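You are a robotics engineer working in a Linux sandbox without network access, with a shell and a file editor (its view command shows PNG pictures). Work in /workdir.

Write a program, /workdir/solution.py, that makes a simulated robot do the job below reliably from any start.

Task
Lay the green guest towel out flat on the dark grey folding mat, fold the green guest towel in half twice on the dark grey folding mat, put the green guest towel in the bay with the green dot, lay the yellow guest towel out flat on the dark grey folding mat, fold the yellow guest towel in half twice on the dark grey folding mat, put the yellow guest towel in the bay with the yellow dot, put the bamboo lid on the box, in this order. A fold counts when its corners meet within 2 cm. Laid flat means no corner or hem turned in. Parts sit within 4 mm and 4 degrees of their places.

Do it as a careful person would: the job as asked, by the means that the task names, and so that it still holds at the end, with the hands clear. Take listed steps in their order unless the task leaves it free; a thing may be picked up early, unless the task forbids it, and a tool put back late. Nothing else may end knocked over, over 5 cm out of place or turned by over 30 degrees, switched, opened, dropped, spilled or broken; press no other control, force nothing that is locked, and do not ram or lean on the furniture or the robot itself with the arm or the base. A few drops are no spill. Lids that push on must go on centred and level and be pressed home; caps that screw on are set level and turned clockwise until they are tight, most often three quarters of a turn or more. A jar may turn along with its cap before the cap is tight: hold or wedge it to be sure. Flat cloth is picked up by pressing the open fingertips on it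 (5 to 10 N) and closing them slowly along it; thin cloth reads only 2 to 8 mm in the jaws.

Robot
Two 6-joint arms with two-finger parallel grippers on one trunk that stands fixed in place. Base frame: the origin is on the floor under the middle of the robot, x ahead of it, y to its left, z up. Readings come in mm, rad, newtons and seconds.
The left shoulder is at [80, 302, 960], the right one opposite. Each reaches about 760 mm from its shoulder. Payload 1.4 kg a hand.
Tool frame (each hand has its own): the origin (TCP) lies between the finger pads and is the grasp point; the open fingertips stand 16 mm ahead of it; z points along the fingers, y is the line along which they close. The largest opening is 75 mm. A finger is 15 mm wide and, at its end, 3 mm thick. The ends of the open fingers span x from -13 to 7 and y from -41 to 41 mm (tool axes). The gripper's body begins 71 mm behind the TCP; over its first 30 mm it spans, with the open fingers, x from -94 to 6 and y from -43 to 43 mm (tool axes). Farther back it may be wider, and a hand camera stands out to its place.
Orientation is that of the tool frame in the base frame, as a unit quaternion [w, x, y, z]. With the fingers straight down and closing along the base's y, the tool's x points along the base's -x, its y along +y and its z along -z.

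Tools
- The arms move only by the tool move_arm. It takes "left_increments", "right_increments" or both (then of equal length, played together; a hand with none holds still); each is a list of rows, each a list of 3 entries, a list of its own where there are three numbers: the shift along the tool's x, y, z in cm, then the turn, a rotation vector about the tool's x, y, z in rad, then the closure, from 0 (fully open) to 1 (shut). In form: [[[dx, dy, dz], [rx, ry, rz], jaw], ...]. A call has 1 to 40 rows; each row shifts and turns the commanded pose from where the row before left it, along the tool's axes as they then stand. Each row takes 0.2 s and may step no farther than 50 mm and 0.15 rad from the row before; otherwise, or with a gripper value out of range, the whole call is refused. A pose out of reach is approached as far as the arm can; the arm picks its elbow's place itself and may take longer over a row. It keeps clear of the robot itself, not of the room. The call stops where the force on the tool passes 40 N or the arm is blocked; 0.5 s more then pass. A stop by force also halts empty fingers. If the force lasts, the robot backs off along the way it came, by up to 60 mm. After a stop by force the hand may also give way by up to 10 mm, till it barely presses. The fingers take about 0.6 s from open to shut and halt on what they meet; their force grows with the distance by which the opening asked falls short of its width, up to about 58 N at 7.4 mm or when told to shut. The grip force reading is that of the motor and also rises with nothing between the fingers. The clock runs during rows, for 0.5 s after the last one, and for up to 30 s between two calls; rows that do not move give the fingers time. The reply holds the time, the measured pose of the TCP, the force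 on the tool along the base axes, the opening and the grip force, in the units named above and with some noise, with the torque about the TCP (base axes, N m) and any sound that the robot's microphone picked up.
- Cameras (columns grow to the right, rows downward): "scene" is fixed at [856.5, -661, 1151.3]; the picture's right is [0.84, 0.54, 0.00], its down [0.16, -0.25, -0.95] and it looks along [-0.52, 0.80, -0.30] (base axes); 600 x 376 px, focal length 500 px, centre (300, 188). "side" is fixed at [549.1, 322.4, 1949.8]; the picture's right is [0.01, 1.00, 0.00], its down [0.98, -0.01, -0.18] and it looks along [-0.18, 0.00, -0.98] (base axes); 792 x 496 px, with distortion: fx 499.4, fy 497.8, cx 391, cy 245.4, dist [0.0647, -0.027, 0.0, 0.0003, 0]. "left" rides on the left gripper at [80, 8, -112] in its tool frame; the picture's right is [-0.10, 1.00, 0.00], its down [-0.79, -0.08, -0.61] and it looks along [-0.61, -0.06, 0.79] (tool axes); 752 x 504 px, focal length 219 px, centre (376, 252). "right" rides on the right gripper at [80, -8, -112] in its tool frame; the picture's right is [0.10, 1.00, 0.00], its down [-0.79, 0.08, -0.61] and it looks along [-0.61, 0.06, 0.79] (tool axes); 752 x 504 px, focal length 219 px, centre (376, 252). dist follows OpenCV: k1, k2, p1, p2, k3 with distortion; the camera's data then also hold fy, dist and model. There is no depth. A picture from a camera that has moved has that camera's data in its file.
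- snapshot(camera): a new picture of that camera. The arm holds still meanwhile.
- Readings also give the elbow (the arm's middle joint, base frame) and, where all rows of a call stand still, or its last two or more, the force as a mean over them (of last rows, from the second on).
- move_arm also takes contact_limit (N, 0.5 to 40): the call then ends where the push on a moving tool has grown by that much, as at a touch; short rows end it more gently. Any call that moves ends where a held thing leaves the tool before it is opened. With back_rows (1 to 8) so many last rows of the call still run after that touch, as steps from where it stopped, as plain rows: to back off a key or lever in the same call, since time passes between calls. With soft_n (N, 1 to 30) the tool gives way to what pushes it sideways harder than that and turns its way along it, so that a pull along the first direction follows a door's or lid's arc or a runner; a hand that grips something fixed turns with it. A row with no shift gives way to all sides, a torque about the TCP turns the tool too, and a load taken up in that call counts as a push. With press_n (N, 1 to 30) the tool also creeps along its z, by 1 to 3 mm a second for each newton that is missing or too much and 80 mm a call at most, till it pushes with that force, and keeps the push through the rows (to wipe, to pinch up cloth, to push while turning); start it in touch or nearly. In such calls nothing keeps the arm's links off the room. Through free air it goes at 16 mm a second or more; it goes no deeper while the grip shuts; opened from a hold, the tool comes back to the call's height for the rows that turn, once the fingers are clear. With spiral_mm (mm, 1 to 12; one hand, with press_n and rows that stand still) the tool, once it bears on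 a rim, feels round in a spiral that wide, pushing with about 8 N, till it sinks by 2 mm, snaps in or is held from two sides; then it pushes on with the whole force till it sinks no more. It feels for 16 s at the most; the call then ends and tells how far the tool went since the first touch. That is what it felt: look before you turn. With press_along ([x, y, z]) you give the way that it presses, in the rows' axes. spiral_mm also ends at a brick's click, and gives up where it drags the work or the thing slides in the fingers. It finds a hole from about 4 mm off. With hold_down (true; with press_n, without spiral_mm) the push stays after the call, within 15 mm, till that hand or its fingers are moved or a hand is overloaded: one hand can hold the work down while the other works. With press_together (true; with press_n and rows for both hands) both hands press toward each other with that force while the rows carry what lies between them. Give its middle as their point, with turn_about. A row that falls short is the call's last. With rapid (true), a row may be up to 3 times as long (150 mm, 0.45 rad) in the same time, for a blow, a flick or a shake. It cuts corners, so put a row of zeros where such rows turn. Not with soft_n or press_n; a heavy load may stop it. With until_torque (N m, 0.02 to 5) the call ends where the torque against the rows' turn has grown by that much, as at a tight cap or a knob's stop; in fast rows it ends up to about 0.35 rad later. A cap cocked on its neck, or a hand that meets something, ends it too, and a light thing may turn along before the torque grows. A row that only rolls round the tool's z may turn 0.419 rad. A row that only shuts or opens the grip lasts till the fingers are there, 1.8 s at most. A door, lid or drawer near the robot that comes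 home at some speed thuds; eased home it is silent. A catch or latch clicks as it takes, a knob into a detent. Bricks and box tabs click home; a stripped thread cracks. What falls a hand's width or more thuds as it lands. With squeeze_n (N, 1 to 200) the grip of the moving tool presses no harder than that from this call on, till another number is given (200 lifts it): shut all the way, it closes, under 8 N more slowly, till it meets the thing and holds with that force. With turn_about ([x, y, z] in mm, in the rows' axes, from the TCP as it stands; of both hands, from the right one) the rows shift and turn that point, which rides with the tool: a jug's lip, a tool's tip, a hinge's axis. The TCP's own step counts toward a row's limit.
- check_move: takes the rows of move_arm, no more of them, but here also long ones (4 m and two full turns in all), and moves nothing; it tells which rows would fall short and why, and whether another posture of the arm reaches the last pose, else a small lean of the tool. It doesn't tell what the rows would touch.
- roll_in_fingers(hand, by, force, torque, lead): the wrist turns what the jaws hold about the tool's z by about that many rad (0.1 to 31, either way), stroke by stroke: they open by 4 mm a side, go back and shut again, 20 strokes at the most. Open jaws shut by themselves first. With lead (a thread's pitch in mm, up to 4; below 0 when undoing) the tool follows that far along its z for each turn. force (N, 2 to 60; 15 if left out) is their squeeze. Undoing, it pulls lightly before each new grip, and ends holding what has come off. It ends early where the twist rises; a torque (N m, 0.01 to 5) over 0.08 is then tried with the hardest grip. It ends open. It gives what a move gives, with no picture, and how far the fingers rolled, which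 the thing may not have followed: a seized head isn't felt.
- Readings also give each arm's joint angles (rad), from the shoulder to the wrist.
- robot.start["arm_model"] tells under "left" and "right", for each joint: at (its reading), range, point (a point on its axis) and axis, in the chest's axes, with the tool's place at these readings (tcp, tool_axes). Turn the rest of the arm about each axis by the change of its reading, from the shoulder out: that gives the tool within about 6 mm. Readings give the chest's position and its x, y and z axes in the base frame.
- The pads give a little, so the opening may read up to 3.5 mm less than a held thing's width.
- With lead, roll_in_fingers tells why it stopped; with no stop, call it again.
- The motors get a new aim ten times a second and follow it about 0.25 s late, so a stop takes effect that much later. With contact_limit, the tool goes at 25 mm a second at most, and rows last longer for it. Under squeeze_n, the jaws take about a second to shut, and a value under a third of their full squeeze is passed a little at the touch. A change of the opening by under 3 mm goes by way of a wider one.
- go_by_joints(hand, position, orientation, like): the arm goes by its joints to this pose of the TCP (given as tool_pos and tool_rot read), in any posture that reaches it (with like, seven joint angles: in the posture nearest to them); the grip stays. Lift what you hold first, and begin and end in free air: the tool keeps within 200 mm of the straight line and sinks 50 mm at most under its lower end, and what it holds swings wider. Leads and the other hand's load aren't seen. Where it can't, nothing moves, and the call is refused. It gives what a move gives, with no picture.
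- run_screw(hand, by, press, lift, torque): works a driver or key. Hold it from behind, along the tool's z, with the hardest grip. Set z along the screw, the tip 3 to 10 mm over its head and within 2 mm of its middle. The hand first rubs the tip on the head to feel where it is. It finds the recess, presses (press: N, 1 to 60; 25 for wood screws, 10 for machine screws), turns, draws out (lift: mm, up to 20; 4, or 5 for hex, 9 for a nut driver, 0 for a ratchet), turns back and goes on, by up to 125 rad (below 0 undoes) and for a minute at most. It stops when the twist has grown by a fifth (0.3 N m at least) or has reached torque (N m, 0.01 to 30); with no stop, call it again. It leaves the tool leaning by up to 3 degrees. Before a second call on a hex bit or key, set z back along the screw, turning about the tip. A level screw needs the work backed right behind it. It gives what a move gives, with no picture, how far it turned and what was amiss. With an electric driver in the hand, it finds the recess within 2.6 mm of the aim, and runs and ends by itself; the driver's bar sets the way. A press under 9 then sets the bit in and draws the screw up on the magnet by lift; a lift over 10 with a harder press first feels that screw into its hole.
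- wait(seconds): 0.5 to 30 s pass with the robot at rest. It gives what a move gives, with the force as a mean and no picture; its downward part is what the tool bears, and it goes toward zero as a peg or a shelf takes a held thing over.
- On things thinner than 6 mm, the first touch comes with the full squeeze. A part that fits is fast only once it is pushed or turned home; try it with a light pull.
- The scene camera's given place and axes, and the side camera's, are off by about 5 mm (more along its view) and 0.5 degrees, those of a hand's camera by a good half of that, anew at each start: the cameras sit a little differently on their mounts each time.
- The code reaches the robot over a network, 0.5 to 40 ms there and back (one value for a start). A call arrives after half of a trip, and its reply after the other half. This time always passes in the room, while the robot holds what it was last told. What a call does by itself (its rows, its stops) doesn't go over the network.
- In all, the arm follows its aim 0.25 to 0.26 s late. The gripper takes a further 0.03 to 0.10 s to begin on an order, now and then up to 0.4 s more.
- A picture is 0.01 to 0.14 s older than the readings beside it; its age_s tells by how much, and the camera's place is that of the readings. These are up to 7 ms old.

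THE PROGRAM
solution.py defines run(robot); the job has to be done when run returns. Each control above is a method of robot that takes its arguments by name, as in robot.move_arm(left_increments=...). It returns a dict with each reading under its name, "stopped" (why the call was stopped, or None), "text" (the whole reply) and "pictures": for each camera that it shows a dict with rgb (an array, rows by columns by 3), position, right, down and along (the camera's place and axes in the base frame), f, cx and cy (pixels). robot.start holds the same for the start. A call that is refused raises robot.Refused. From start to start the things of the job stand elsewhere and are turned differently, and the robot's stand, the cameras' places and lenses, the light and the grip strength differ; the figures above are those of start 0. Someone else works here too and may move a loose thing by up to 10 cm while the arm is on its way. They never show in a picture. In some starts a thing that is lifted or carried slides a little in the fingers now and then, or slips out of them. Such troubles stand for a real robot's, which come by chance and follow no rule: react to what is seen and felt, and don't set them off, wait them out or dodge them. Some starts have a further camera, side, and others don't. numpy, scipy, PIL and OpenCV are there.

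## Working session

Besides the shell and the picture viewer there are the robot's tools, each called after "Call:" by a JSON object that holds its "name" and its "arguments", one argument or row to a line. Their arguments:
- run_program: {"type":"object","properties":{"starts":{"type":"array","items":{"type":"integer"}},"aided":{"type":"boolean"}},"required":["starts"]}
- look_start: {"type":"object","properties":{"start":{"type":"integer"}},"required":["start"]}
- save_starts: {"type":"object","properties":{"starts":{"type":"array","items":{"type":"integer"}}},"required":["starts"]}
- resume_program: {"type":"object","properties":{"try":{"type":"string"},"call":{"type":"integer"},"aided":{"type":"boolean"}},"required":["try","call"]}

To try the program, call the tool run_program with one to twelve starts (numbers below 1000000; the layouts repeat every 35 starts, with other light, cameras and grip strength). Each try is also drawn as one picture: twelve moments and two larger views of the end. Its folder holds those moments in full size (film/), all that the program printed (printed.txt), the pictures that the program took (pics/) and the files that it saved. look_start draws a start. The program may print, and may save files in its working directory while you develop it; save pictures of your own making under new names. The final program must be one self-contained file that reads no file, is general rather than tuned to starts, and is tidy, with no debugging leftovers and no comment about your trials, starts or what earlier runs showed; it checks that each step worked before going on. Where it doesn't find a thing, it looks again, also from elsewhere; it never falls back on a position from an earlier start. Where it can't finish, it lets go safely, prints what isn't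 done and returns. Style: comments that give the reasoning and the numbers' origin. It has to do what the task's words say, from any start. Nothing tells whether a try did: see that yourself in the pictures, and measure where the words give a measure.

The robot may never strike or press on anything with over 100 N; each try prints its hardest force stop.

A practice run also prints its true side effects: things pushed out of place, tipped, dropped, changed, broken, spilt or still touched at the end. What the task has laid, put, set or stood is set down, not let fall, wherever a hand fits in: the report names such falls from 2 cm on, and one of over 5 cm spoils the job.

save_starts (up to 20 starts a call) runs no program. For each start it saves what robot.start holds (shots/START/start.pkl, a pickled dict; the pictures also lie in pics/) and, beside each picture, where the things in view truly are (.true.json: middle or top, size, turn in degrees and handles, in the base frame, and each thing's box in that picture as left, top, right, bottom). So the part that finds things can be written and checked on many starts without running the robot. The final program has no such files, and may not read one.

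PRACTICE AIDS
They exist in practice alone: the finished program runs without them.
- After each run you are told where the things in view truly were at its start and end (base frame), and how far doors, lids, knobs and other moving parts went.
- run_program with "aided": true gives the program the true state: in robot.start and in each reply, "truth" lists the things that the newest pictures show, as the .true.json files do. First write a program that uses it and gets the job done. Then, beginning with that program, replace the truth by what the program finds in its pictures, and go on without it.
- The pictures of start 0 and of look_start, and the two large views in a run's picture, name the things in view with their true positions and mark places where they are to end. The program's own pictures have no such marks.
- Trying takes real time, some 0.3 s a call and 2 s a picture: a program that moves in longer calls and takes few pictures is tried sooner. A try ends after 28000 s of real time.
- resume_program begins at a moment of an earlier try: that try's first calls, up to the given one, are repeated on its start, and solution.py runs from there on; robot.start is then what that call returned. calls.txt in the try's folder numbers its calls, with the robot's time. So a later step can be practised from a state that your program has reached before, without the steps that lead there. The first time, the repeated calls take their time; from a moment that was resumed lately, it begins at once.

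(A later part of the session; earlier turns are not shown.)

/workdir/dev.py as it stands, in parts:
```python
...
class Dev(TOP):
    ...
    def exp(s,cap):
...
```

```bash
cd /workdir && cat dev.py
```

```text
import time, pickle, glob, os
def load():
    src=''.join(open(f).read() for f in sorted(glob.glob('/workdir/src/*.py')))
    return src
import linecache; _s=load(); linecache.cache['src']=(len(_s),None,_s.splitlines(True),'src'); exec(compile(_s,'src','exec'),globals())
class Rec:
    """wraps the robot: logs calls, saves pictures with the truth"""
    def __init__(s,robot):
        s._r=robot; s.start=robot.start; s.Refused=robot.Refused; s.f=open('log.txt','w'); s.t0=time.time(); s.last=robot.start; s.truth={}; s.n=0; s.tag=''; s.shots=[]; s.quiet=False
        s._t(robot.start)
    def _t(s,r):
        for t in r.get('truth') or []: s.truth[t['name']]=t
    def T(s,name): return [t for n,t in s.truth.items() if name in n][0]
    def corners(s,c='green'): return np.array(s.T(c+' guest')['own_corners'])
    def log(s,*a): print('[%.0f/%.1f]'%(time.time()-s.t0,s.last['time']),*[np.round(x,1).tolist() if isinstance(x,np.ndarray) else (round(x,2) if isinstance(x,float) else x) for x in a],file=s.f,flush=True)
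    def tlog(s,c):
        t=s.T(c+' guest'); s.log('   truth',c,np.array(t['own_corners']).astype(int).tolist(),t['lies_open'],t['top_z'])
    def __getattr__(s,name):
        def f(**k):
            r=getattr(s._r,name)(**k); s._t(r); s.calls=getattr(s,'__dict__').get('calls',0)+1
            if name=='snapshot':
                c=k['camera']; P=r['pictures'][c]; s.n+=1; fn=f's{s.n:03d}_{s.tag}_{c}.png'
                cv2.imwrite(fn,np.asarray(P['rgb'])[...,::-1])
                s.shots.append(dict(file=fn,cam=c,call=s.calls,pic={a:b for a,b in P.items() if a!='rgb'},truth=list(s.truth.values()),r={a:b for a,b in s.last.items() if a not in('pictures','truth','text','arm_model')}))
                pickle.dump(s.shots,open('shots.pkl','wb'))
            elif 'time' in r:
                s.last=r
                odd=[l[:150] for l in r['text'].split('\n') if any(w in l for w in('short','sound','heard','stopped'))]
                if odd or not s.quiet:
                    s.log('#%d'%s.calls,*[x for h in HANDS if h+'_increments' in k for x in(h[0].upper(),len(k[h+'_increments']),np.array(r[h+'_tool_pos']).round().astype(int),'F',np.array(r.get(h+'_mean force',r[h+'_wrist_force'])),'w',r[h+'_grip_width'],r[h+'_grip_force'])],*odd)
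            return r
        return f
TOP=[c for c in (globals().get(n) for n in('Job','Packer','Folder','Spreader')) if c][0]
def startno(): return int(os.getcwd().split('start')[-1].split('_')[0])
def runno(): return int(os.getcwd().split('/')[-1][:3])
class TimeUp(Exception): pass
class Dev(TOP):
    def __init__(s,robot,state=None):
        s.rec=Rec(robot); s.rec.quiet=True; super().__init__(s.rec); s.log=s.rec.log; s.states={}; s.nshape=0; s.viewids=[]
        if state:
            run,call=state; S=pickle.load(open(glob.glob('/workdir/runs/%s/states.pkl'%run)[0],'rb')); d=S[max(k for k in S if k<=call)]
            s.rec.calls=call; s.rec.truth={**d['truth'],**s.rec.truth}
            for a,(e,i) in zip(s.arms,d['arms']): a.errors,a.information=e,i; a.resync(); a.jaw=1. if a.width<20 else a.jaw
            for k in('mat','work','box','lid'): setattr(s,k,Block(*d[k]))
            s.places=d['places']
    def layers(s,c,N,E,tag):
        """L1..L4 relative to their mean; the order is fixed after fold 1"""
        if not s.aided(): return
        C=s.tc(c)
        if tag=='F2' or not hasattr(s,'ord'):
            if hasattr(s,'C1'):
                A=s.C1; e=(A-A.mean(0))@E; fx=sorted([k for k in range(4) if e[k]>0],key=lambda k:A[k,2]); mv=sorted([k for k in range(4) if e[k]<=0],key=lambda k:-A[k,2]); s.ord=fx+mv
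                if len(s.ord)==4: D=A[s.ord]; s.log('   strip: L2-L1',np.round([(D[1]-D[0])@E,(D[1]-D[0])@N]).astype(int),'L3-L4',np.round([-(D[2]-D[3])@E,(D[2]-D[3])@N]).astype(int))
            else: s.ord=list(np.argsort(C[:,2]))
        C=C[s.ord]; D=C-C[:2].mean(0)
        s.log('  ',tag.ljust(8),'e',np.round(D@E).astype(int),'n',np.round(D@N).astype(int),'z',C[:,2].astype(int)-740,'XY',round(max(dist(a,b) for a in C for b in C)),'top',int(s.rec.T(c+' guest')['top_z'])-740)
    def outer_corner(s,c,view,near,out,layers):
        r=super().outer_corner(c,view,near,out,layers)
        if layers==1 and s.aided():
            C=s.tc(c); t=min(C,key=lambda q:dist(q,near)+2*q[2]); s.log('   lower seen-true',(r-t)[:2],'near-true',(near-t)[:2],'z',t[2]-740)
            s.lowers=getattr(s,'lowers',[])+[dict(view=s.rec.n,call=s.rec.calls,near=near,out=out,true=t,colour=c)]; pickle.dump(s.lowers,open('lowers.pkl','wb'))
            if getattr(s,'cheat',0): return t
        return r
    def pairs(s,strip,tag):
        if not s.aided(): return
        C=strip.local(s.tc(s.colour)); o=[sorted([q for q in C if q[1]*k>0],key=lambda q:-q[2]) for k in(1,-1)]
        if all(len(x)==2 for x in o): s.log('  ',tag,'L',(o[0][0]-o[0][1])[[1,0,2]].round().astype(int),'R',(o[1][0]-o[1][1])[[1,0,2]].round().astype(int),'low',*[x[1][[1,0]].round().astype(int) for x in o])
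    def exp(s,cap):
        s.cap=cap; c='green'; s.cheat=1; rnd=np.random.default_rng(startno()); n=startno()
        try:
            s.get_bearings(); s.waiting='yellow'; s.work=s.choose_work(); s.tolerance=99; doubled=False
            while 1:
                try:
                    if not doubled: s.first_fold(c,s.lay_flat(c))
                    done=int(doubled); doubled=False
                    for k in range(5):
                        strip,ends=s.find_strip(c); s.pairs(strip,'PAIRS'); plan=s.end_stand(c,strip); s.unevenness(strip,ends,plan[0].side)
                        if done>=2-(n%3==0): break
                        s.upper_width=float(rnd.choice([32,36,40])); UPPER_PLACE[:]=rnd.choice([4,8,12]),rnd.choice([-6,-2]); s.log('TRUEUP',s.upper_width,UPPER_PLACE*(plan[0].side,1))
                        try: s.true_up(c,strip,ends,plan[0].side); done+=1
                        except Slip as t: s.recover(t)
                    stack,way=s.second_fold(c,strip,ends,*plan); n+=1
                    if n%2:
                        s.put_away(c,stack,way); s.check_bay(c); s.log('UNFOLD bay')
                        with s.among(walls(s.box)): s.unfold(c,s.closeups[-1]['seen'][0],*s.open_corner,6)
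                    else: s.log('UNFOLD mat'); s.unfold(c,s.closeups[-1]['seen'][0],stack.R[:,0],way)
                    doubled=True
                except Lost as t: s.log('LOST'); return
                except Trouble as t: s.recover(t)
        except TimeUp: s.log('time up')
        except Exception: import traceback; s.log('CRASH',traceback.format_exc())
    def call(s,control,**k):
        if (time.time()-s.rec.t0>s.cap or os.path.exists('/workdir/STOP')) and all(a.jaw<0.9 for a in s.arms): raise TimeUp()
        return super().call(control,**k)
    cap=1e9; nfold=0
    def job(s,cap):
        s.cap=cap
        try: s.work_through(); s.log('FINISHED')
        except TimeUp: s.log('time up')
        except Exception: import traceback; s.log('CRASH',traceback.format_exc())
    def take_out(s,c): s.log('TAKE OUT'); return super().take_out(c)
    def get_bearings(s): super().get_bearings(); s.report()
    def save(s):
        if s.lid:
            s.states[s.rec.calls]=dict(arms=[(a.errors,a.information) for a in s.arms],places=dict(s.places),truth=dict(s.rec.truth),**{k:(b.p,b.yaw,b.half,b.top) for k in('mat','work','box','lid') for b in [getattr(s,k)]})
            pickle.dump(s.states,open('states.pkl','wb'))
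    def look(s,arm):
        v=super().look(arm); s.rec.shots[-1]['fit']=(v.p,v.R,v.fits); pickle.dump(s.rec.shots,open('shots.pkl','wb')); s.viewids.append(s.rec.n); s.save(); return v
    def towel(s,c,**k):
        s.viewids=[]; s.colour=c; return super().towel(c,**k)
    def own(s,p):
        """truth -> the program's frame"""
        m=s.rec.T('folding mat'); return (np.array(p,float)-m['top'])@rot(UP*np.radians(m['yaw']+90))@s.mat.R.T+s.mat.p
    def tc(s,c): return s.own(s.rec.corners(c))
    def aided(s): return bool(s.rec.truth)
    def report(s):
        if not s.aided(): return
        m=s.rec.T('folding mat'); out=['mat',s.mat.p[:2]-m['top'][:2],np.degrees(s.mat.yaw)-m['yaw']-90,'work',s.mat.local(s.work.p)[:2],round(np.degrees(s.work.yaw-s.mat.yaw))]
        for n,b in(('towel box',s.box),('lid',s.lid)):
            t=s.rec.T(n); out+=[n,(b.p-s.own(t['centre']))[:2],wrap(np.degrees(b.yaw-s.mat.yaw)-t['yaw']+m['yaw'],180)]
        s.log(*out,'fits',[x['fit'][2] for x in s.rec.shots if 'fit' in x])
    def note(s,kind,*a):
        if kind=='shape':
            c,sh,tips=a; s.nshape+=1; s.colour=c; t=s.rec.T(c+' guest') if s.aided() else None
            C=s.tc(c) if t else np.zeros((0,3)); s.C=C
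            s.log('SHAPE',s.nshape,'#%d'%s.rec.calls,c,'area %.2f'%(sh.area/62500),'whole' if sh.whole else 'PART',*(['open',t['lies_open'],'top',int(t['top_z'])] if t else []),*(['far-left-near-right',np.linalg.norm(q-np.roll(q,1,0),axis=1).astype(int),'diag',int(dist(q[0],q[2])),int(dist(q[1],q[3]))] if tips is not None and (q:=np.roll(tips,-int(np.argmax(s.work.local(tips)@vec(1,1,0))),0)) is not None else []),'at',s.work.local(sh.middle)[:2].astype(int))
            s.rec.f.flush(); s.shapes=getattr(s,'shapes',[])+[dict(n=s.nshape,colour=c,views=list(s.viewids),C=C,call=s.rec.calls,grips=[],truth=t,middle=sh.middle)]; pickle.dump(s.shapes,open('shapes.pkl','wb'))
        elif kind=='choice':
            s.shapes[-1]['grips']=a[1]; s.shapes[-1].setdefault('tried',[]).append(a); pickle.dump(s.shapes,open('shapes.pkl','wb'))
            s.log('   choice',float(a[0]),*[('c' if k else 'h')+('%d:%d'%(d.argmin(),d.min()) if len(d) else '') for p,k in a[1] for d in [np.linalg.norm((s.C-p)[:,:2],axis=1)]])
        elif kind=='pinched':
            if s.aided():
                for x in a[0]: s.look(x)
                C=s.tc(s.colour); T=[x.pose[0]+TIP*x.pose[1][:,2] for x in a[0]]; y=[x.pose[1][:,1] for x in a[0]][0]; y=y*np.sign(y@(heading(s.work.yaw)+heading(s.work.yaw+np.pi/2))); m=np.mean(T,0)
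                s.log('   pinched: corners along closing line',np.round((C-m)@y).astype(int),'miss',*[np.round(t-sp)[:2].astype(int) for t,(sp,_) in zip(T,a[0].values())])
        elif kind=='folded':
            c,k,sh,b,ex=a; s.log('FOLD%d'%k,'#%d'%s.rec.calls,c,'size',b.half*2,'filled',float(ex),'area %.3f'%(sh.area/62500),'yaw',int(np.degrees(b.yaw-s.work.yaw))); s.C1=s.tc(c) if k==1 and s.aided() else getattr(s,'C1',None); s.C1 is None and delattr(s,'C1')
            s.folds=getattr(s,'folds',[])+[dict(k=k,colour=c,views=list(s.viewids),C=s.tc(c) if s.aided() else None,call=s.rec.calls,block=(b.p,b.yaw,b.half),excess=ex)]; pickle.dump(s.folds,open('folds.pkl','wb'))
        elif kind=='closeup':
            s.closeups=getattr(s,'closeups',[])+[dict(zip('colour corner N E boxed drop outward'.split(),a),view=s.rec.n,call=s.rec.calls,C=s.tc(a[0]) if s.aided() else None)]; pickle.dump(s.closeups,open('closeups.pkl','wb'))
        elif kind=='corners': s.closeups[-1]['seen']=a[0]
        elif kind=='resting': s.closeups[-1]['resting']=a[0]; pickle.dump(s.closeups,open('closeups.pkl','wb'))
        elif kind=='apart':
            f=s.closeups[-1]; C=f['C']
            if C is not None and f['drop']==LAYER: C=C[np.argsort([dist(c,f['corner']) for c in C])[:2]]
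            s.log('CHECK','bay' if f['boxed'] else 'strip' if f['drop']==LAYER else 'stack','#%d'%s.rec.calls,'seen',round(a[0]),'only',round(farthest(f['seen'])),'true',round(farthest(C)) if C is not None else '?','tol',a[1],'out',f['outward'])
        elif kind=='layers': s.layers(*a)
        elif kind=='upper': s.pairs(a[0],'held'); s.log('   shifts',*[a[0].local(a[0].p+x)[[1,0]] for x in a[3].values()])
        elif kind=='upper laid': s.hand_view(s.left); s.pairs(a[0],'laid'); s.log('   miss',*[a[0].local(a[0].p+x.pose[0]-x.goal[0])[[1,0,2]] for x in s.arms])
        elif kind=='caught': s.log('   pinch',*a)
        elif kind=='stage':
            if s.aided() and getattr(s,'trace',0): s.rec.tag=a[0]; a[0]=='top' or s.hand_view(a[1]); s.rec.tag='end'
            if s.aided() and (getattr(s,'trace',0) or a[0]=='top'):
                tag,arm,E,N=a[:4]; A=s.C1; e=(A-A.mean(0))@E; o=sorted([k for k in range(4) if e[k]>0],key=lambda k:A[k,2])+sorted([k for k in range(4) if e[k]<=0],key=lambda k:-A[k,2])
                C=s.tc(s.colour)[o]; D=C-arm.tip; F=np.c_[E,N,UP]
                s.log('  ',tag.ljust(8),'tip',np.round((arm.tip-at(A.mean(0),740))@F).astype(int),'lean %.2f'%(arm.pose[1][:,2]@N),'e',np.round(D@E).astype(int),'n',np.round(D@N).astype(int),'z',C[:,2].astype(int)-740,*(['seen-true',np.round((a[4]-C[:2].mean(0))@F[:,:2]),'seen-end',np.round((a[4]-a[5])@F[:,:2])] if tag=='top' else []))
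        elif kind in('stowed','over bay'):
            s.layers(*a,kind)
            if s.aided() and kind=='stowed': s.log('STOWED #%d'%s.rec.calls,'off bay (e,n)',(s.own(s.rec.T(a[0]+' guest')['centre'])-s.bay(a[0]))@np.c_[a[2],a[1]],'box moved',(s.own(s.rec.T('towel box')['centre'])-s.box.p)@np.c_[a[2],a[1]])
        elif kind=='room':
            s.log('ROOM #%d'%s.rec.calls,a[0],'area %.2f'%(a[1].area/62500),'depth',float(a[2])); s.shapes=getattr(s,'shapes',[])+[dict(n=0,colour=a[0],views=list(s.viewids),C=s.tc(a[0]) if s.aided() else np.zeros((0,3)),middle=a[1].middle,call=s.rec.calls,grips=[])]
        elif kind=='end':
            arm,way,flap,d=a; s.log('   end',arm.name,'way',int(round(way@s.work.R[:,1])),'flap',float(flap),'moved',float(d@way),'z',float(arm.tip[2]-740))
        elif kind=='box':
            s.log('BOX #%d'%s.rec.calls,'score',a[1],'doubt',a[2],'moved',(a[0].p-s.box.p)[:2],*(['est-true',(a[0].p-s.own(s.rec.T('towel box')['centre']))[:2]] if s.aided() else []))
        elif kind=='lid':
            s.log('LID #%d'%s.rec.calls,'score',a[1],'doubt',a[2]); s.box and s.lidlog(a[0])
        elif kind=='lifted':
            s.aided() and s.hand_view(a[0]); s.log('   hand',a[0].pose[0],'F',a[0].force,'w',a[0].width); s.lidlog(s.box)
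        else: s.log('  ',kind,*a)
    def lidlog(s,b):
        if s.aided():
            t=s.rec.T('lid'); x=s.rec.T('towel box'); m=s.rec.T('folding mat')
            s.log('   est-true',(b.p-s.own(t['centre']))[:2],wrap(np.degrees(b.yaw-s.mat.yaw)-t['yaw']+m['yaw'],180),'lid-box',np.subtract(t['centre'],x['centre'])[:2],wrap(t['yaw']-x['yaw'],180),'z',t['foot_top_z'],'tilt',t['tilt'],'box',np.subtract(x['centre'],m['top'])[:2])
    def rel(s,n,c='green',tag=''):
        if not s.aided(): return
        C=s.tc(c); e=np.cross(UP,n); D=C-C.mean(0); t=s.rec.T(c+' guest')
        s.log('  ',tag,'n',np.round(D@n).astype(int),'e',np.round(D@e).astype(int),'z',C[:,2].astype(int)-740,'xy',round(max(dist(a,b) for a in C for b in C)),'3d',round(max(np.linalg.norm(a-b) for a in C for b in C)),t['lies_open'],int(t['top_z']))
```

```bash
cd /workdir && cat > solution.py <<'E'
import sys; sys.path.insert(0,'/workdir')
from dev import *
def run(robot): Dev(robot).exp(1150)
E
rm -f STOP; (nohup bash watch.sh 064 >/dev/null 2>&1 &) ; cat src/h_fold.py src/i_pack.py
```

```text
# ---------------------------------------------------------------------------------------------
# Folding
# ---------------------------------------------------------------------------------------------

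# A towel lifted along its middle line hangs in two equal halves, and is folded once it is laid down on
# one of them. Rows: how far short of the crest's place, the fingertips' height, the hand's roll. The long
# drag keeps the hems from curling under, and the roll turns the pinch the way the crest will lie.
FOLD_PATH = ((205, 130, 0.2), (175, 106, 0.3), (125, 86, 0.45), (75, 56, 0.7), (35, 28, 0.9), (0, 18, 0.9))
FIRST_BIAS = 8.0        # makes up for the hands landing some 4 mm short, and leaves the lower half a little longer
# Layers lie 6 mm apart, so in the second fold the outer one falls short by some 18 mm at the end that is turned.
# A slightly slanted first fold lets it stick out there beforehand, which shares that among the two ends.
FIRST_SLANT = 3.5

# The second fold turns one end of the strip over onto the other, which keeps its layers from slipping.
# Rows: share of the way, the fingertips' height, share of the roll.
TURN_PATH = ((0.12, 60, 0.5), (0.35, 95, 1.5), (0.55, 100, 2.1), (0.75, 78, 2.0), (0.95, 45, 1.5), (1, 30, 1))
TURN_ROLL = 0.55
END_WIDTH = 56.0
END_FLAP = 39.0         # from the end to the inner fingertip: a shorter flap slips out, a longer one stays bent back
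END_DEPTH = 45.0        # from the hems, whose corners matter; the creased side follows by itself
END_TILT = 0.2          # with one fingertip on the layers, this brings the other one down onto the mat
END_EXTRA = 7.5         # the turned end is carried this much beyond its place, as it falls back when it is let go
# Measured along the way of the turn and toward the hems: how far the pinch draws the resting end along, and how far
# the inner layer's corner comes to lie from the outer one's.
END_DRAWN, END_STAGGER = vec(-21.5, 5.3), vec(17, 0)
UPPER_PLACE = vec(8, -2)
UPPER_PATH = ((40, 78), (24, 60), (10, 40), (2, 20), (0, 10))
UNFOLD_WIDTHS = (48.0, 55.0, 62.0)
LAYER = 6.0             # height of one layer


class Folder(Spreader):
    """Folds a flat towel in half twice."""

    tolerance = 0.0         # how far apart the corners may be found in the present try
    upper_width = 36.0

    def first_fold(self, colour, tips):
        """Each hand takes the middle of a side; the crest is laid toward the robot."""
        middles = (tips + np.roll(tips, -1, 0)) / 2
        options = []
        for k in range(4):
            across = unit(middles[k] - middles[k - 2])
            ahead = np.cross(across, UP)
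            stands = {}
            for arm, edge in zip(self.arms, (middles[k], middles[k - 2])):
                spot = edge - 22 * arm.side * across + (FIRST_BIAS + FIRST_SLANT * arm.side * self.boxward(self.work)) * ahead
                yaw = bearing(-arm.side * across)
                lean = level_lean(arm, spot, yaw, self.blocks, PINCH_WIDTH, 0.3)
                if lean is not None:
                    stands[arm] = spot, facing(yaw, lean)
            if len(stands) == 2:
                options.append((wrap(self.work.yaw - bearing(ahead)), stands))
        for swing, stands in sorted(options, key=lambda option: abs(option[0])):
            crest, poses = self.doubling(stands, swing)
            if poses:
                break
        else:
            raise Trouble("the hands do not reach the towel's sides")
        self.pinch(stands, exact=True)
        self.note("pinched", stands)
        self.move_pair(poses, step=25)
        self.check_hold(stands)
        # Drawn out level, the lower fingers do not lift the crest again.
        self.move({arm: Way(width=35) for arm in stands}, rest=1)
        self.move({arm: Way(arm.goal[0] - 25 * heading(self.work.yaw) + 4 * UP) for arm in stands}, step=12)
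        self.move({arm: [Way(p := arm.goal[0] - 15 * arm.goal[1][:, 2]), Way(p + 50 * UP)] for arm in stands}, step=30)
        self.places[colour] = crest + TOWEL / 4 * heading(self.work.yaw)

    def find_strip(self, colour):
        """The strip, x to its hems, and for its left (1) and right (-1) end the corners of its upper and lower half."""
        shape = self.towel(colour, close=True)
        strip, filled = shape.rectangle(self.work.yaw)
        self.note("folded", colour, 1, shape, strip, filled)
        if abs(strip.half[0] * 2 - 135) > 20 or abs(strip.half[1] * 2 - 258) > 20 or abs(filled - 1) > 0.1:
            raise Trouble("the first fold is not even")
        hems, left, ends = strip.R[:, 0], strip.R[:, 1], {}
        for side in (1, -1):
            upper, *tips = self.open_corners(colour, strip.point(*strip.half * (1, side), 2 * LAYER), hems, side * left, LAYER)
            ends[side] = np.array([upper, max(tips, key=lambda tip: dist(tip, upper))])
            self.note("apart", dist(*ends[side]), 0)
        # A shift of the upper half along the strip shows only at the end that it uncovers.
        shift = sum(side * min(side * (upper - lower) @ left, 0) for side, (upper, lower) in ends.items())
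        for upper, lower in ends.values():
            lower += ((upper - lower) @ left - shift) * left
        return strip, ends

    def unevenness(self, strip, ends, side):
        """How far apart the two corners of either end will lie after the second fold; side is the end that will rest."""
        resting, turned = ((upper - lower) @ np.c_[side * strip.R[:, 1], strip.R[:, 0]] for upper, lower in (ends[side], ends[-side]))
        apart = max(np.linalg.norm(resting), np.linalg.norm(END_STAGGER + turned * (-0.8, 0.8)))     # the layers slip as they turn
        self.note("strip", resting, turned, apart)
        return apart

    def true_up(self, colour, strip, ends, side):
        """Both hands take the upper half by its corners, lift it off the lower one and lay it down where it belongs."""
        hems, left, width = strip.R[:, 0], strip.R[:, 1], self.upper_width
        stands = {}
        for arm in self.arms:
            spot, yaw = ends[arm.side][0] - (width / 2 + 9) * hems - 20 * arm.side * left, strip.yaw - arm.side * np.pi / 2
            lean = level_lean(arm, spot, yaw, self.blocks, width, 0.3)
            if lean is None:
                raise Trouble("the hands do not reach the strip's corners")
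            stands[arm] = spot, facing(yaw, lean)

        def arc(spots):
            return [standing({arm: (spots[arm] - short * hems, R) for arm, (_, R) in stands.items()}, height) for short, height in UPPER_PATH]

        touched = self.pinch(stands, [width], exact=True, height=3, push=6)
        if max(arm.width for arm in self.arms) > 5.8:
            raise Slip("both halves are in the fingers")
        self.move_pair(arc(touched)[2::-1], step=20, rest=1)
        self.check_hold(self.arms)
        shifts = {}
        for arm in self.arms:
            upper, lower = ends[arm.side]
            lower = self.outer_corner(colour, self.look(arm), lower + 10 * hems, hems + arm.side * left, 1)
            shifts[arm] = lower + UPPER_PLACE @ (side * left, hems) - upper
        along = np.mean(list(shifts.values()), 0) @ left
        # The inner fingertip has gone toward the hem by half of what the jaws have closed.
        poses = arc({arm: touched[arm] + along * left + (shift @ hems - (width - arm.width) / 2) * hems for arm, shift in shifts.items()})
        self.note("upper", strip, ends, touched, shifts, side)
        self.move_pair(poses[:-1], step=20)
        self.settle(self.arms, 2.0)
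        self.move_pair(poses[-1:])
        self.note("upper laid", strip)
        self.release(self.arms, 30)

    def outer_corner(self, colour, view, near, outward, layers):
        """The corner of the towel's outline that points outward near that place; the place itself if none is seen."""
        with contextlib.suppress(Trouble):
            shape = towel_shape([view], colour, Block(near, self.work.yaw, (130, 130), TABLE), self.blocks, 5 * layers)
            for corner in shape.corners:
                if dist(corner.tip, near) < 25 and corner.inward @ unit(outward) < -0.85 and not corner.hidden:
                    return corner.tip
        return near

    def doubling(self, stands, swing):
        """The place for the crest, as near to that in the work square as the rolled hands have room, and the poses
        that lift the cloth at the stands, turn it by swing and lay it down there. No poses if there is no room."""
        middle = np.mean([spot for spot, _ in stands.values()], 0)
        way, turn = -heading(self.work.yaw), rot(UP * swing)
        wanted = self.work.p + 100 * way
        while wanted[0] < 375:      # the rolled hands need this much room behind them
            wanted = wanted - 5 * way

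        def laying(crest, short, height, roll):
            return standing({arm: (crest - short * way + turn @ (spot - middle), tipped(turn @ R, -way, roll))
                             for arm, (spot, R) in stands.items()}, height)

        def has_room(crest):
            return all(can_stand(arm, end.p - back * end.R[:, 2], end.R, self.blocks, OPEN)
                       for short in (0, -25) for arm, end in laying(crest, short, *FOLD_PATH[-1][1:]).items()
                       for back in (0, 15))

        shifts = [short * -way + beside * np.cross(UP, way) for short in range(0, 131, 10) for beside in range(-90, 91, 10)]
        for crest in itertools.islice(filter(has_room, wanted + sorted(shifts, key=np.linalg.norm)), 0, 30, 5):
            poses = [standing(stands, 125, width=0, push=0)] + [laying(crest, *row) for row in FOLD_PATH]
            if self.route(standing(stands, 70, width=PINCH_WIDTH), [standing(stands, 0, push=PINCH_PUSH)] + poses):
                return crest, poses
        return wanted, None

    def end_stand(self, colour, strip):
        """The hand that turns an end of the strip, its stand there and its orientation before it is tipped. Each hand
        can only turn the far end toward its own side: the other way round its wrist would have to lean too much."""
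        options = []
        for arm in self.arms:
            way = arm.side * strip.R[:, 1]
            spot = strip.point(strip.half[0] - END_DEPTH, 0) + (END_FLAP - END_WIDTH / 2 - strip.half[1]) * way
            crowded = self.apart_from_other(colour, spot - END_WIDTH / 2 * way) < 20
            for lean in {level_lean(arm, spot, strip.yaw, self.blocks, END_WIDTH, lean) for lean in (0, 0.3, 0.6)} - {None}:
                options.append((abs(lean) + 3 * crowded + 2 * (arm.side != self.boxward(self.work)), arm, way, spot, facing(strip.yaw, lean)))
        for _, arm, way, spot, R in sorted(options, key=lambda option: option[0]):
            stands = {arm: (spot, tipped(R, way, END_TILT))}
            over, away = turning(spot, spot + (2 * strip.half[1] - 2 * END_FLAP + 10) * way, R)
            if self.route(standing(stands, 70, width=END_WIDTH),
                          [standing(stands, 0, push=PINCH_PUSH)] + [{arm: pose} for pose in over + away]):
                return arm, stands, R
        raise Trouble("no hand reaches an end of the strip")

    def second_fold(self, colour, strip, ends, arm, stands, R):
        """One hand pinches an end of the strip, one fingertip on it and one beyond it, and lays it on the other end.
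        Returns the stack, x to its hems, and the direction of its open end."""
        way, hems = axes = np.array([arm.side * strip.R[:, 1], strip.R[:, 0]])
        touched = self.pinch(stands, [END_WIDTH], exact=True, height=3, push=8)[arm]
        if arm.width < 5:       # the doubled flap is four thicknesses of 2 mm
            raise Slip("the end of the strip is not wholly in the fingers")
        # The inner fingertip has drawn the whole strip along with it, and lifts the flap between it and the end.
        flap, beside = axes @ (touched - ends[-arm.side].mean(0)) + (END_WIDTH / 2, 0)
        resting = ends[arm.side] + END_DRAWN @ axes
        # The more the hand leans, the farther short of the hems the flap falls.
        offset = vec(END_EXTRA - flap, beside + 20 * (R[:, 2] @ hems - 0.3)) @ axes
        start = arm.tip
        self.move({arm: turning(start, resting.mean(0) + offset, R)[0][:-2]}, step=20, rest=1)
        outer = max(resting, key=lambda tip: tip @ way)
        resting = resting + ((self.outer_corner(colour, self.look(arm), outer, way + hems, 2) - outer) @ way) * way
        over, away = turning(start, resting.mean(0) + offset, R)
        self.note("stage", "top", arm, way, hems, resting.mean(0), outer)
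        self.move({arm: over[-2:]}, step=20)
        self.settle([arm], 2.5)
        self.check_hold([arm])
        self.note("end", arm, way, flap, arm.tip - touched)
        self.move({arm: away[0]}, rest=1)
        self.move({arm: away[1:]}, step=11)
        self.places[colour] = strip.p + TOWEL / 5 * way
        stack, way = self.find_stack(colour, strip.yaw, way)
        corner = at(stack.point(stack.half[0] - 3, 0) + stack.half[1] * way, TABLE + 4.3 * LAYER)
        corners = self.open_corners(colour, corner, stack.R[:, 0], way, 2 * LAYER)
        self.note("resting", resting)
        # The resting corners may be hidden now; where they are reckoned to lie is good to about 3 mm.
        apart = farthest([*corners, *(tip + 3 * unit(at(corners.mean(0) - tip, 0)) for tip in resting)])
        self.note("apart", apart, self.tolerance)
        if apart > self.tolerance:
            raise Uneven(apart, corners[0], stack.R[:, 0], way)
        return stack, way

    def find_stack(self, colour, yaw, way):
        shape = self.towel(colour, close=True)
        stack, filled = shape.rectangle(yaw)
        way = stack.R[:, 1] * np.sign(stack.R[:, 1] @ way)
        self.note("folded", colour, 2, shape, stack, filled)
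        self.note("layers", colour, stack.R[:, 0], way, "F2")
        if np.abs(stack.half * 2 - 131).max() > 25 or abs(filled - 1) > 0.14:
            raise Trouble("the second fold is not even")
        return stack, way

    def open_corners(self, colour, corner, hems, end, drop):
        """The corners that show near that one, of which the lower ones lie by about drop below it. From a little
        outside, each layer's edge shows as a dark band; where that is out of reach, it is looked at from farther in."""
        boxed = self.box.covers(corner)
        for outward, height in itertools.product((12, 0, -20, -45), (215, 190) if boxed else (175,)):
            with contextlib.suppress(Trouble):
                view = self.peer(corner - 10 * (hems + end), (outward + 10) * (hems + end), height)
                self.note("closeup", colour, corner, hems, end, boxed, drop, outward)
                corners = Closeup(view, colour, corner, hems, end, boxed).corners(drop)
                self.note("corners", corners)
                return corners
        raise Trouble("the folded towel's corners cannot be made out")

    def unfold(self, colour, corner, hems, end, floor=0.0):
< truncated lines 243-278 >
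...t, roll in ((0, 30, 1), (32, 44, 0.7), (70, 64, 0.4), (73, 105, 0))])


# ---------------------------------------------------------------------------------------------
# Box and lid
# ---------------------------------------------------------------------------------------------

STACK_WIDTH, STACK_FLAP = 66.0, 50.0        # as END_WIDTH and END_FLAP, for twice as many layers
STACK_ASIDE = 28.0                          # from the middle of the open end toward the corners
STACK_SKEW = 0.19                           # held off its middle, the stack hangs askew by this angle
# How far short of its place the pinched end is, and how high over the table; the stack hangs by 105 mm.
STOW_PATH = ((72, 108), (50, 86), (22, 61), (0, 34), (0, 26))


def walls(box):
    """The box's sides and its divider."""
    long, short = CASE
    return ([Block(box.point(0, y * (short - WALL / 2)), box.yaw, (long, WALL / 2), BOX_TOP) for y in (-1, 1)]
            + [Block(box.point(x * (long - WALL / 2), 0), box.yaw, (WALL / 2, short), BOX_TOP) for x in (-1, 0, 1)])


def inner_fingertip(stack, end):
    """Where it stands on a stack that is to be taken up, from the stack's middle."""
    return (stack.half[1] - STACK_FLAP) * end + STACK_ASIDE * stack.R[:, 0]


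class Packer(Folder):
    """Puts folded towels into the box, and the lid on it."""

    open_corner = None      # of the towel last laid in a bay: the directions of its hems and of its open end

    def bay(self, colour):
        return self.box.point(-BAY if colour == "green" else BAY, 0)

    def find_box(self):
        views = []
        for turn in (0, 0.35, -0.35):
            views += self.survey(self.box.p, turn)
            with contextlib.suppress(Trouble):
                self.box = self.box_in(views)
                return
        raise Trouble("the box was not found")

    def put_away(self, colour, stack, end):
        """A stack that no hand can take to its bay from where it lies is first slid to the nearest place where one can."""
        self.find_box()
        for _ in range(3):
            if self.stow(colour, stack, end):
                return
            shifts = sorted((self.mat.R @ vec(x, y, 0) for x in range(-120, 121, 40) for y in range(-120, 121, 40)), key=np.linalg.norm)
            for shift in shifts[1:]:
                there = Block(stack.p + shift, stack.yaw, stack.half, TABLE)
                if (self.mat.covers(there.corners()).all() and self.apart_from_other(colour, there.p) > 100
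                        and self.stowing(colour, there, end)):
                    break
            else:
                break
            self.note("slide", shift)
            self.drag(stack.p + 20 * unit(shift), shift + 10 * unit(shift), 50, 5)
            self.places[colour] = there.p
            stack, end = self.find_stack(colour, stack.yaw, end)
        raise Trouble("no hand reaches both the folded towel and its bay")

    def stowing(self, colour, stack, end):
        """The best way to take a stack to its bay, None if there is none: the hand's stand on the stack, its waypoints
        to over the bay, down into it and out again, and the turn from the stack's place to the bay."""
        hems, inner = stack.R[:, 0], inner_fingertip(stack, end)
        spot = stack.p + inner + STACK_WIDTH / 2 * end
        skew = STACK_SKEW * np.sign(np.cross(end, hems)[2])
        options = []
        for arm, yaw in itertools.product(self.arms, (stack.yaw, stack.yaw + np.pi)):
            take = level_lean(arm, spot, yaw, self.blocks, STACK_WIDTH + 8, 0, 8)
            for quarter, ahead in itertools.product(range(4 * (take is not None)), (6, 2, -2)):
                # It lands centred if the pinch comes down 6 mm ahead of its place; the walls may not leave room for that.
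                turn = wrap(self.box.yaw + quarter * np.pi / 2 - stack.yaw)
                grip = self.bay(colour) + rot(UP * turn) @ (inner + ahead * end - 5 * hems)
                way = rot(UP * (turn + skew)) @ end
                put = level_lean(arm, grip + 18 * way, yaw + turn + skew, walls(self.box), 45, take, 24)
                if put is not None:
                    options.append((abs(take) + abs(put) + 0.3 * abs(turn) - 0.03 * ahead, arm, facing(yaw, take),
                                    facing(yaw + turn + skew, put), grip, way, rot(UP * turn)))
        for cost, arm, take, put, grip, way, turn in sorted(options, key=lambda option: option[0]):
            stands = {arm: (spot, tipped(take, -end, END_TILT))}
            over = [Way(touching(spot - 35 * end, take, 70), take, 0, 0), Way(touching(spot - 80 * end, take, 185), take),
                    Way(touching(grip - 72 * way, put, 185), put)]
            down = [Way(touching(grip - short * way, put, height), put) for short, height in STOW_PATH]
            # The inner finger stays while they open, so that the flap can only fall outward.
            out = [Way(touching(grip + beyond * way, put, height), put, 45) for beyond, height in ((18, 26), (26, 86), (26, 136))]
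            with self.among(walls(self.box) + [self.lid]):
                if self.route(standing(stands, 70, width=STACK_WIDTH),
                              [standing(stands, 8, push=9)] + [{arm: pose} for pose in over + down + out]):
                    self.note('stow', arm.name, cost, take[:, 2], put[:, 2], turn[0], (grip - self.bay(colour)) @ turn @ end)
                    return stands, over, down, out, turn
        return None

    def stow(self, colour, stack, end):
        """Pinch the stack's open end as that of the strip before, which locks its four layers together near their
        corners. It hangs from there, and is laid into its bay with the creased side first."""
        stowing = self.stowing(colour, stack, end)
        if stowing is None:
            return False
        stands, over, down, out, turn = stowing
        arm, = stands
        self.pinch(stands, [STACK_WIDTH], height=8, push=9)
        self.places[colour] = self.work.p
        with self.among(walls(self.box)):
            try:
                self.move({arm: over}, step=30, rest=1)
                self.check_hold([arm])
                self.look(arm)
                self.note("over bay", colour, turn @ stack.R[:, 0], turn @ end)
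                self.settle([arm], 2.0)
                self.move({arm: down}, step=15)
                self.settle([arm], 3.0)
            except Trouble:
                if arm.width > HOLDING:
                    self.trail(arm)
                raise
            self.open_corner = turn @ stack.R[:, 0], turn @ end
            self.move({arm: out[0]}, rows=4, rest=1)
            self.move({arm: out[1:]}, step=15)
        self.outlines.pop(colour)
        self.note("stowed", colour, *self.open_corner)
        return True

    def check_bay(self, colour):
        corner = at(self.bay(colour) + 60 * sum(self.open_corner), BOX_FLOOR + 4.3 * LAYER)
        corners = self.open_corners(colour, corner, *self.open_corner, 2 * LAYER)
        self.note("apart", farthest(corners), self.tolerance + 3)
        if farthest(corners) > self.tolerance + 3:
            raise Uneven(farthest(corners), corners[0], *self.open_corner)

    def take_out(self, colour):
        """Pinch the top layer in the bay, toward its corner, and lay the towel out on the mat."""
        spot = self.bay(colour) + 15 * sum(self.open_corner or ())
        options = [(abs(lean) + dist(spot, arm.foot) / 1000, arm, facing(yaw, lean)) for arm in self.arms
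                   for yaw in self.box.yaw + np.arange(4) * np.pi / 2
                   for lean in [level_lean(arm, spot, yaw, walls(self.box), PINCH_WIDTH, 0.1, 12)] if lean is not None]
        if not options:
            raise Trouble("no hand reaches into the bay")
        _, arm, R = min(options, key=lambda option: option[0])
        with self.among(walls(self.box)):
            self.pinch({arm: (spot, R)}, **{**PEEL, "height": 14})
            self.places[colour], self.open_corner = self.work.p, None
            self.trail(arm)

    def find_lid(self, rise=0.0):
        """Look at the lid from above and from the side; if it is not where it was, over the whole table."""
        arm = min(self.arms, key=lambda arm: dist(self.lid.p, arm.foot))
        views = []
        for x, y, z, yaw, lean in ((-20, -90 * arm.side, 230, 0.5 * arm.side, 0.3), (-10, 0, 200, 0, 0.25)):
            p = at(self.lid.p, TABLE + z + rise) + self.work.R @ vec(x, y, 0)
            p = arm.nearer(vec(max(p[0], 280), p[1], p[2]), 0.6)
            self.reach({arm: Way(p, arm.downward(p, self.work.yaw + yaw, lean), OPEN, 0)})
            views.append(self.look(arm))
        try:
            self.lid = self.lid_in(views, Block(self.lid.p, self.lid.yaw, (320, 240), TABLE), rise, [] if rise else [self.box])
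        except Trouble:
            if rise:
                raise
            views = [view for y in (-250, 0, 250) for view in self.survey(self.mat.point(0, y))]
            self.lid = self.lid_in(views, self.whole_table(), 0, [self.box])

    def knob_stands(self, arm, lid, rise=0.0):
        """The hand's poses on the knob, in the lid's frame, that it can reach there: fingertips 5 mm over the plate."""
        poses = []
        for lean in np.arange(-0.3, 0.76, 0.075):
            for turn in (0, np.pi):
                R = facing(turn, lean)
                p = UP * (PLUG + PLATE + 5) - TIP * R[:, 2] + 3 * R[:, 0]
                if all(can_stand(arm, lid.point(*p) + UP * (rise + up), lid.R @ R, [], 45) for up in (0, 45)):
                    poses.append((round(lean, 3), p, R))
        return poses

    def lid_grip(self, rise, target, target_rise):
        """The arm and its pose on the knob with which the lid can be taken to target; None if no arm reaches both."""
        options = [(abs(lean - 0.1) + dist(target.p, arm.foot) / 1000, arm, p, R, goal) for arm in self.arms
                   for lean, p, R in self.knob_stands(arm, self.lid, rise)
                   for goal in (target, Block(target.p, target.yaw + np.pi, CASE, target.top))
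                   if any(np.allclose(R, other) for _, _, other in self.knob_stands(arm, goal, target_rise))]
        return min(options, key=lambda option: option[0])[1:] if options else None

    def move_lid(self, rise, target, target_rise):
        """Carry the lid by its knob, low over the table, from rise to target. False if no arm reaches both."""
        grip = self.lid_grip(rise, target, target_rise)
        if grip is None:
            return False
        arm, p, R, goal = grip
        start = self.lid

        def holding(lid, height, **rest):
            return {arm: Way(lid.point(*p) + UP * height, lid.R @ R, **rest)}

        def beside_box(lid):
            """Next to the box, on the side where that lid is."""
            return Block(self.box.point(0, np.sign(self.box.local(lid.p)[1]) * (2 * CASE[1] + 35)), goal.yaw, CASE, TABLE)

        with self.among([]):
            self.reach(holding(start, rise + 70, width=50))
            self.look(arm)
            self.move(holding(start, rise + 25), step=25)
            self.settle([arm], 1.0)
            self.move(holding(start, rise), rows=3)
            self.settle([arm], 1.5)
            self.move({arm: Way(width=0)}, rest=1)
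            self.note("knob", arm.width)
            if not 12 < arm.width < 28:
                raise Trouble("the knob is not in the fingers")
            try:
                # The arm sags by some 12 mm under the lid.
                self.move(holding(start, rise + 35), step=15)
                if rise:
                    self.move(holding(beside_box(goal), rise + 35), step=20)
                if target_rise:
                    self.move(holding(beside_box(start), 35), step=25)
                    self.move(holding(beside_box(start), target_rise + 35), step=15)
                self.move(holding(goal, target_rise + 35), step=20, rest=1)
                self.settle([arm], 1.0)
                self.look(arm)
                self.note("lifted", arm)
                self.move(holding(goal, target_rise + PLUG + 4), step=10)
                self.settle([arm], 0.7)
                self.note("lifted", arm)
                self.move(holding(goal, target_rise, push=15 if target_rise else 3), rows=5, rest=1)
                self.note("lifted", arm)
            finally:
                # Wherever the carrying ended, the lid is under the hand.
                held_p, held_R = arm.pose
                turn = held_R @ R.T
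                self.lid = Block(held_p - turn @ p, bearing(turn[:, 0]), CASE, TABLE + PLUG + PLATE)
                self.lid.top += SEAT * self.box.covers(self.lid.p)
            self.move({arm: Way(width=50, push=0)}, rest=1)
            self.move(holding(goal, target_rise + 70), step=25)
        return True

    def press_lid(self):
        """Press either end of the lid home with the fingertips. Returns how far each end stands over its seat."""
        heights = []
        seated = BOX_TOP + PLATE - TABLE
        for x in (-130, 130):
            spot = self.box.point(x, 0)
            arm = min(self.arms, key=lambda arm: dist(spot, arm.foot))
            while spot[0] < 285:        # nearer than this, the hand would meet the robot
                spot = spot + 5 * unit(self.box.p - spot)
            stands = {arm: (spot, arm.leaned(at(spot, BOX_TOP + 70), facing(arm.outward(spot), 0.1), 0.3))}
            self.reach(standing(stands, seated + 55, width=0, push=0))
            self.look(arm)
            with self.among([]):
                self.move(standing(stands, seated + 15), step=25)
                self.move(standing(stands, seated + 3, push=12), rows=4, rest=1)
                heights.append(arm.tip[2] - TABLE - seated)
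                self.move(standing(stands, seated + 55, push=0), rows=3)
        self.note("pressed", *heights)
        return heights

    def lid_sits(self):
        heights = self.press_lid()
        self.find_lid(SEAT)
        # A lid whose plug is on the rim stands 8 mm higher.
        return max(heights) < 4.5 and dist(self.lid.p, self.box.p) < 4 and abs(wrap(self.lid.yaw - self.box.yaw, np.pi)) < 0.04

    def put_lid_on(self):
        """Where no arm reaches both the lid and the box, or the lid does not sit, it goes by way of the mat."""
        stopover = Block(self.work.p, self.box.yaw, CASE, TABLE)
        for _ in range(8):
            try:
                if self.box.covers(self.lid.p):
                    if self.lid_sits():
                        return
                    self.move_lid(SEAT, stopover, 0)
                    continue
                self.find_lid()
                if self.lid_grip(0, self.box, SEAT):
                    self.find_box()
                if not (self.move_lid(0, self.box, SEAT) or self.move_lid(0, stopover, 0)):
                    break
            except Trouble as trouble:
                self.recover(trouble)
        raise Trouble("the lid is not on the box")
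```

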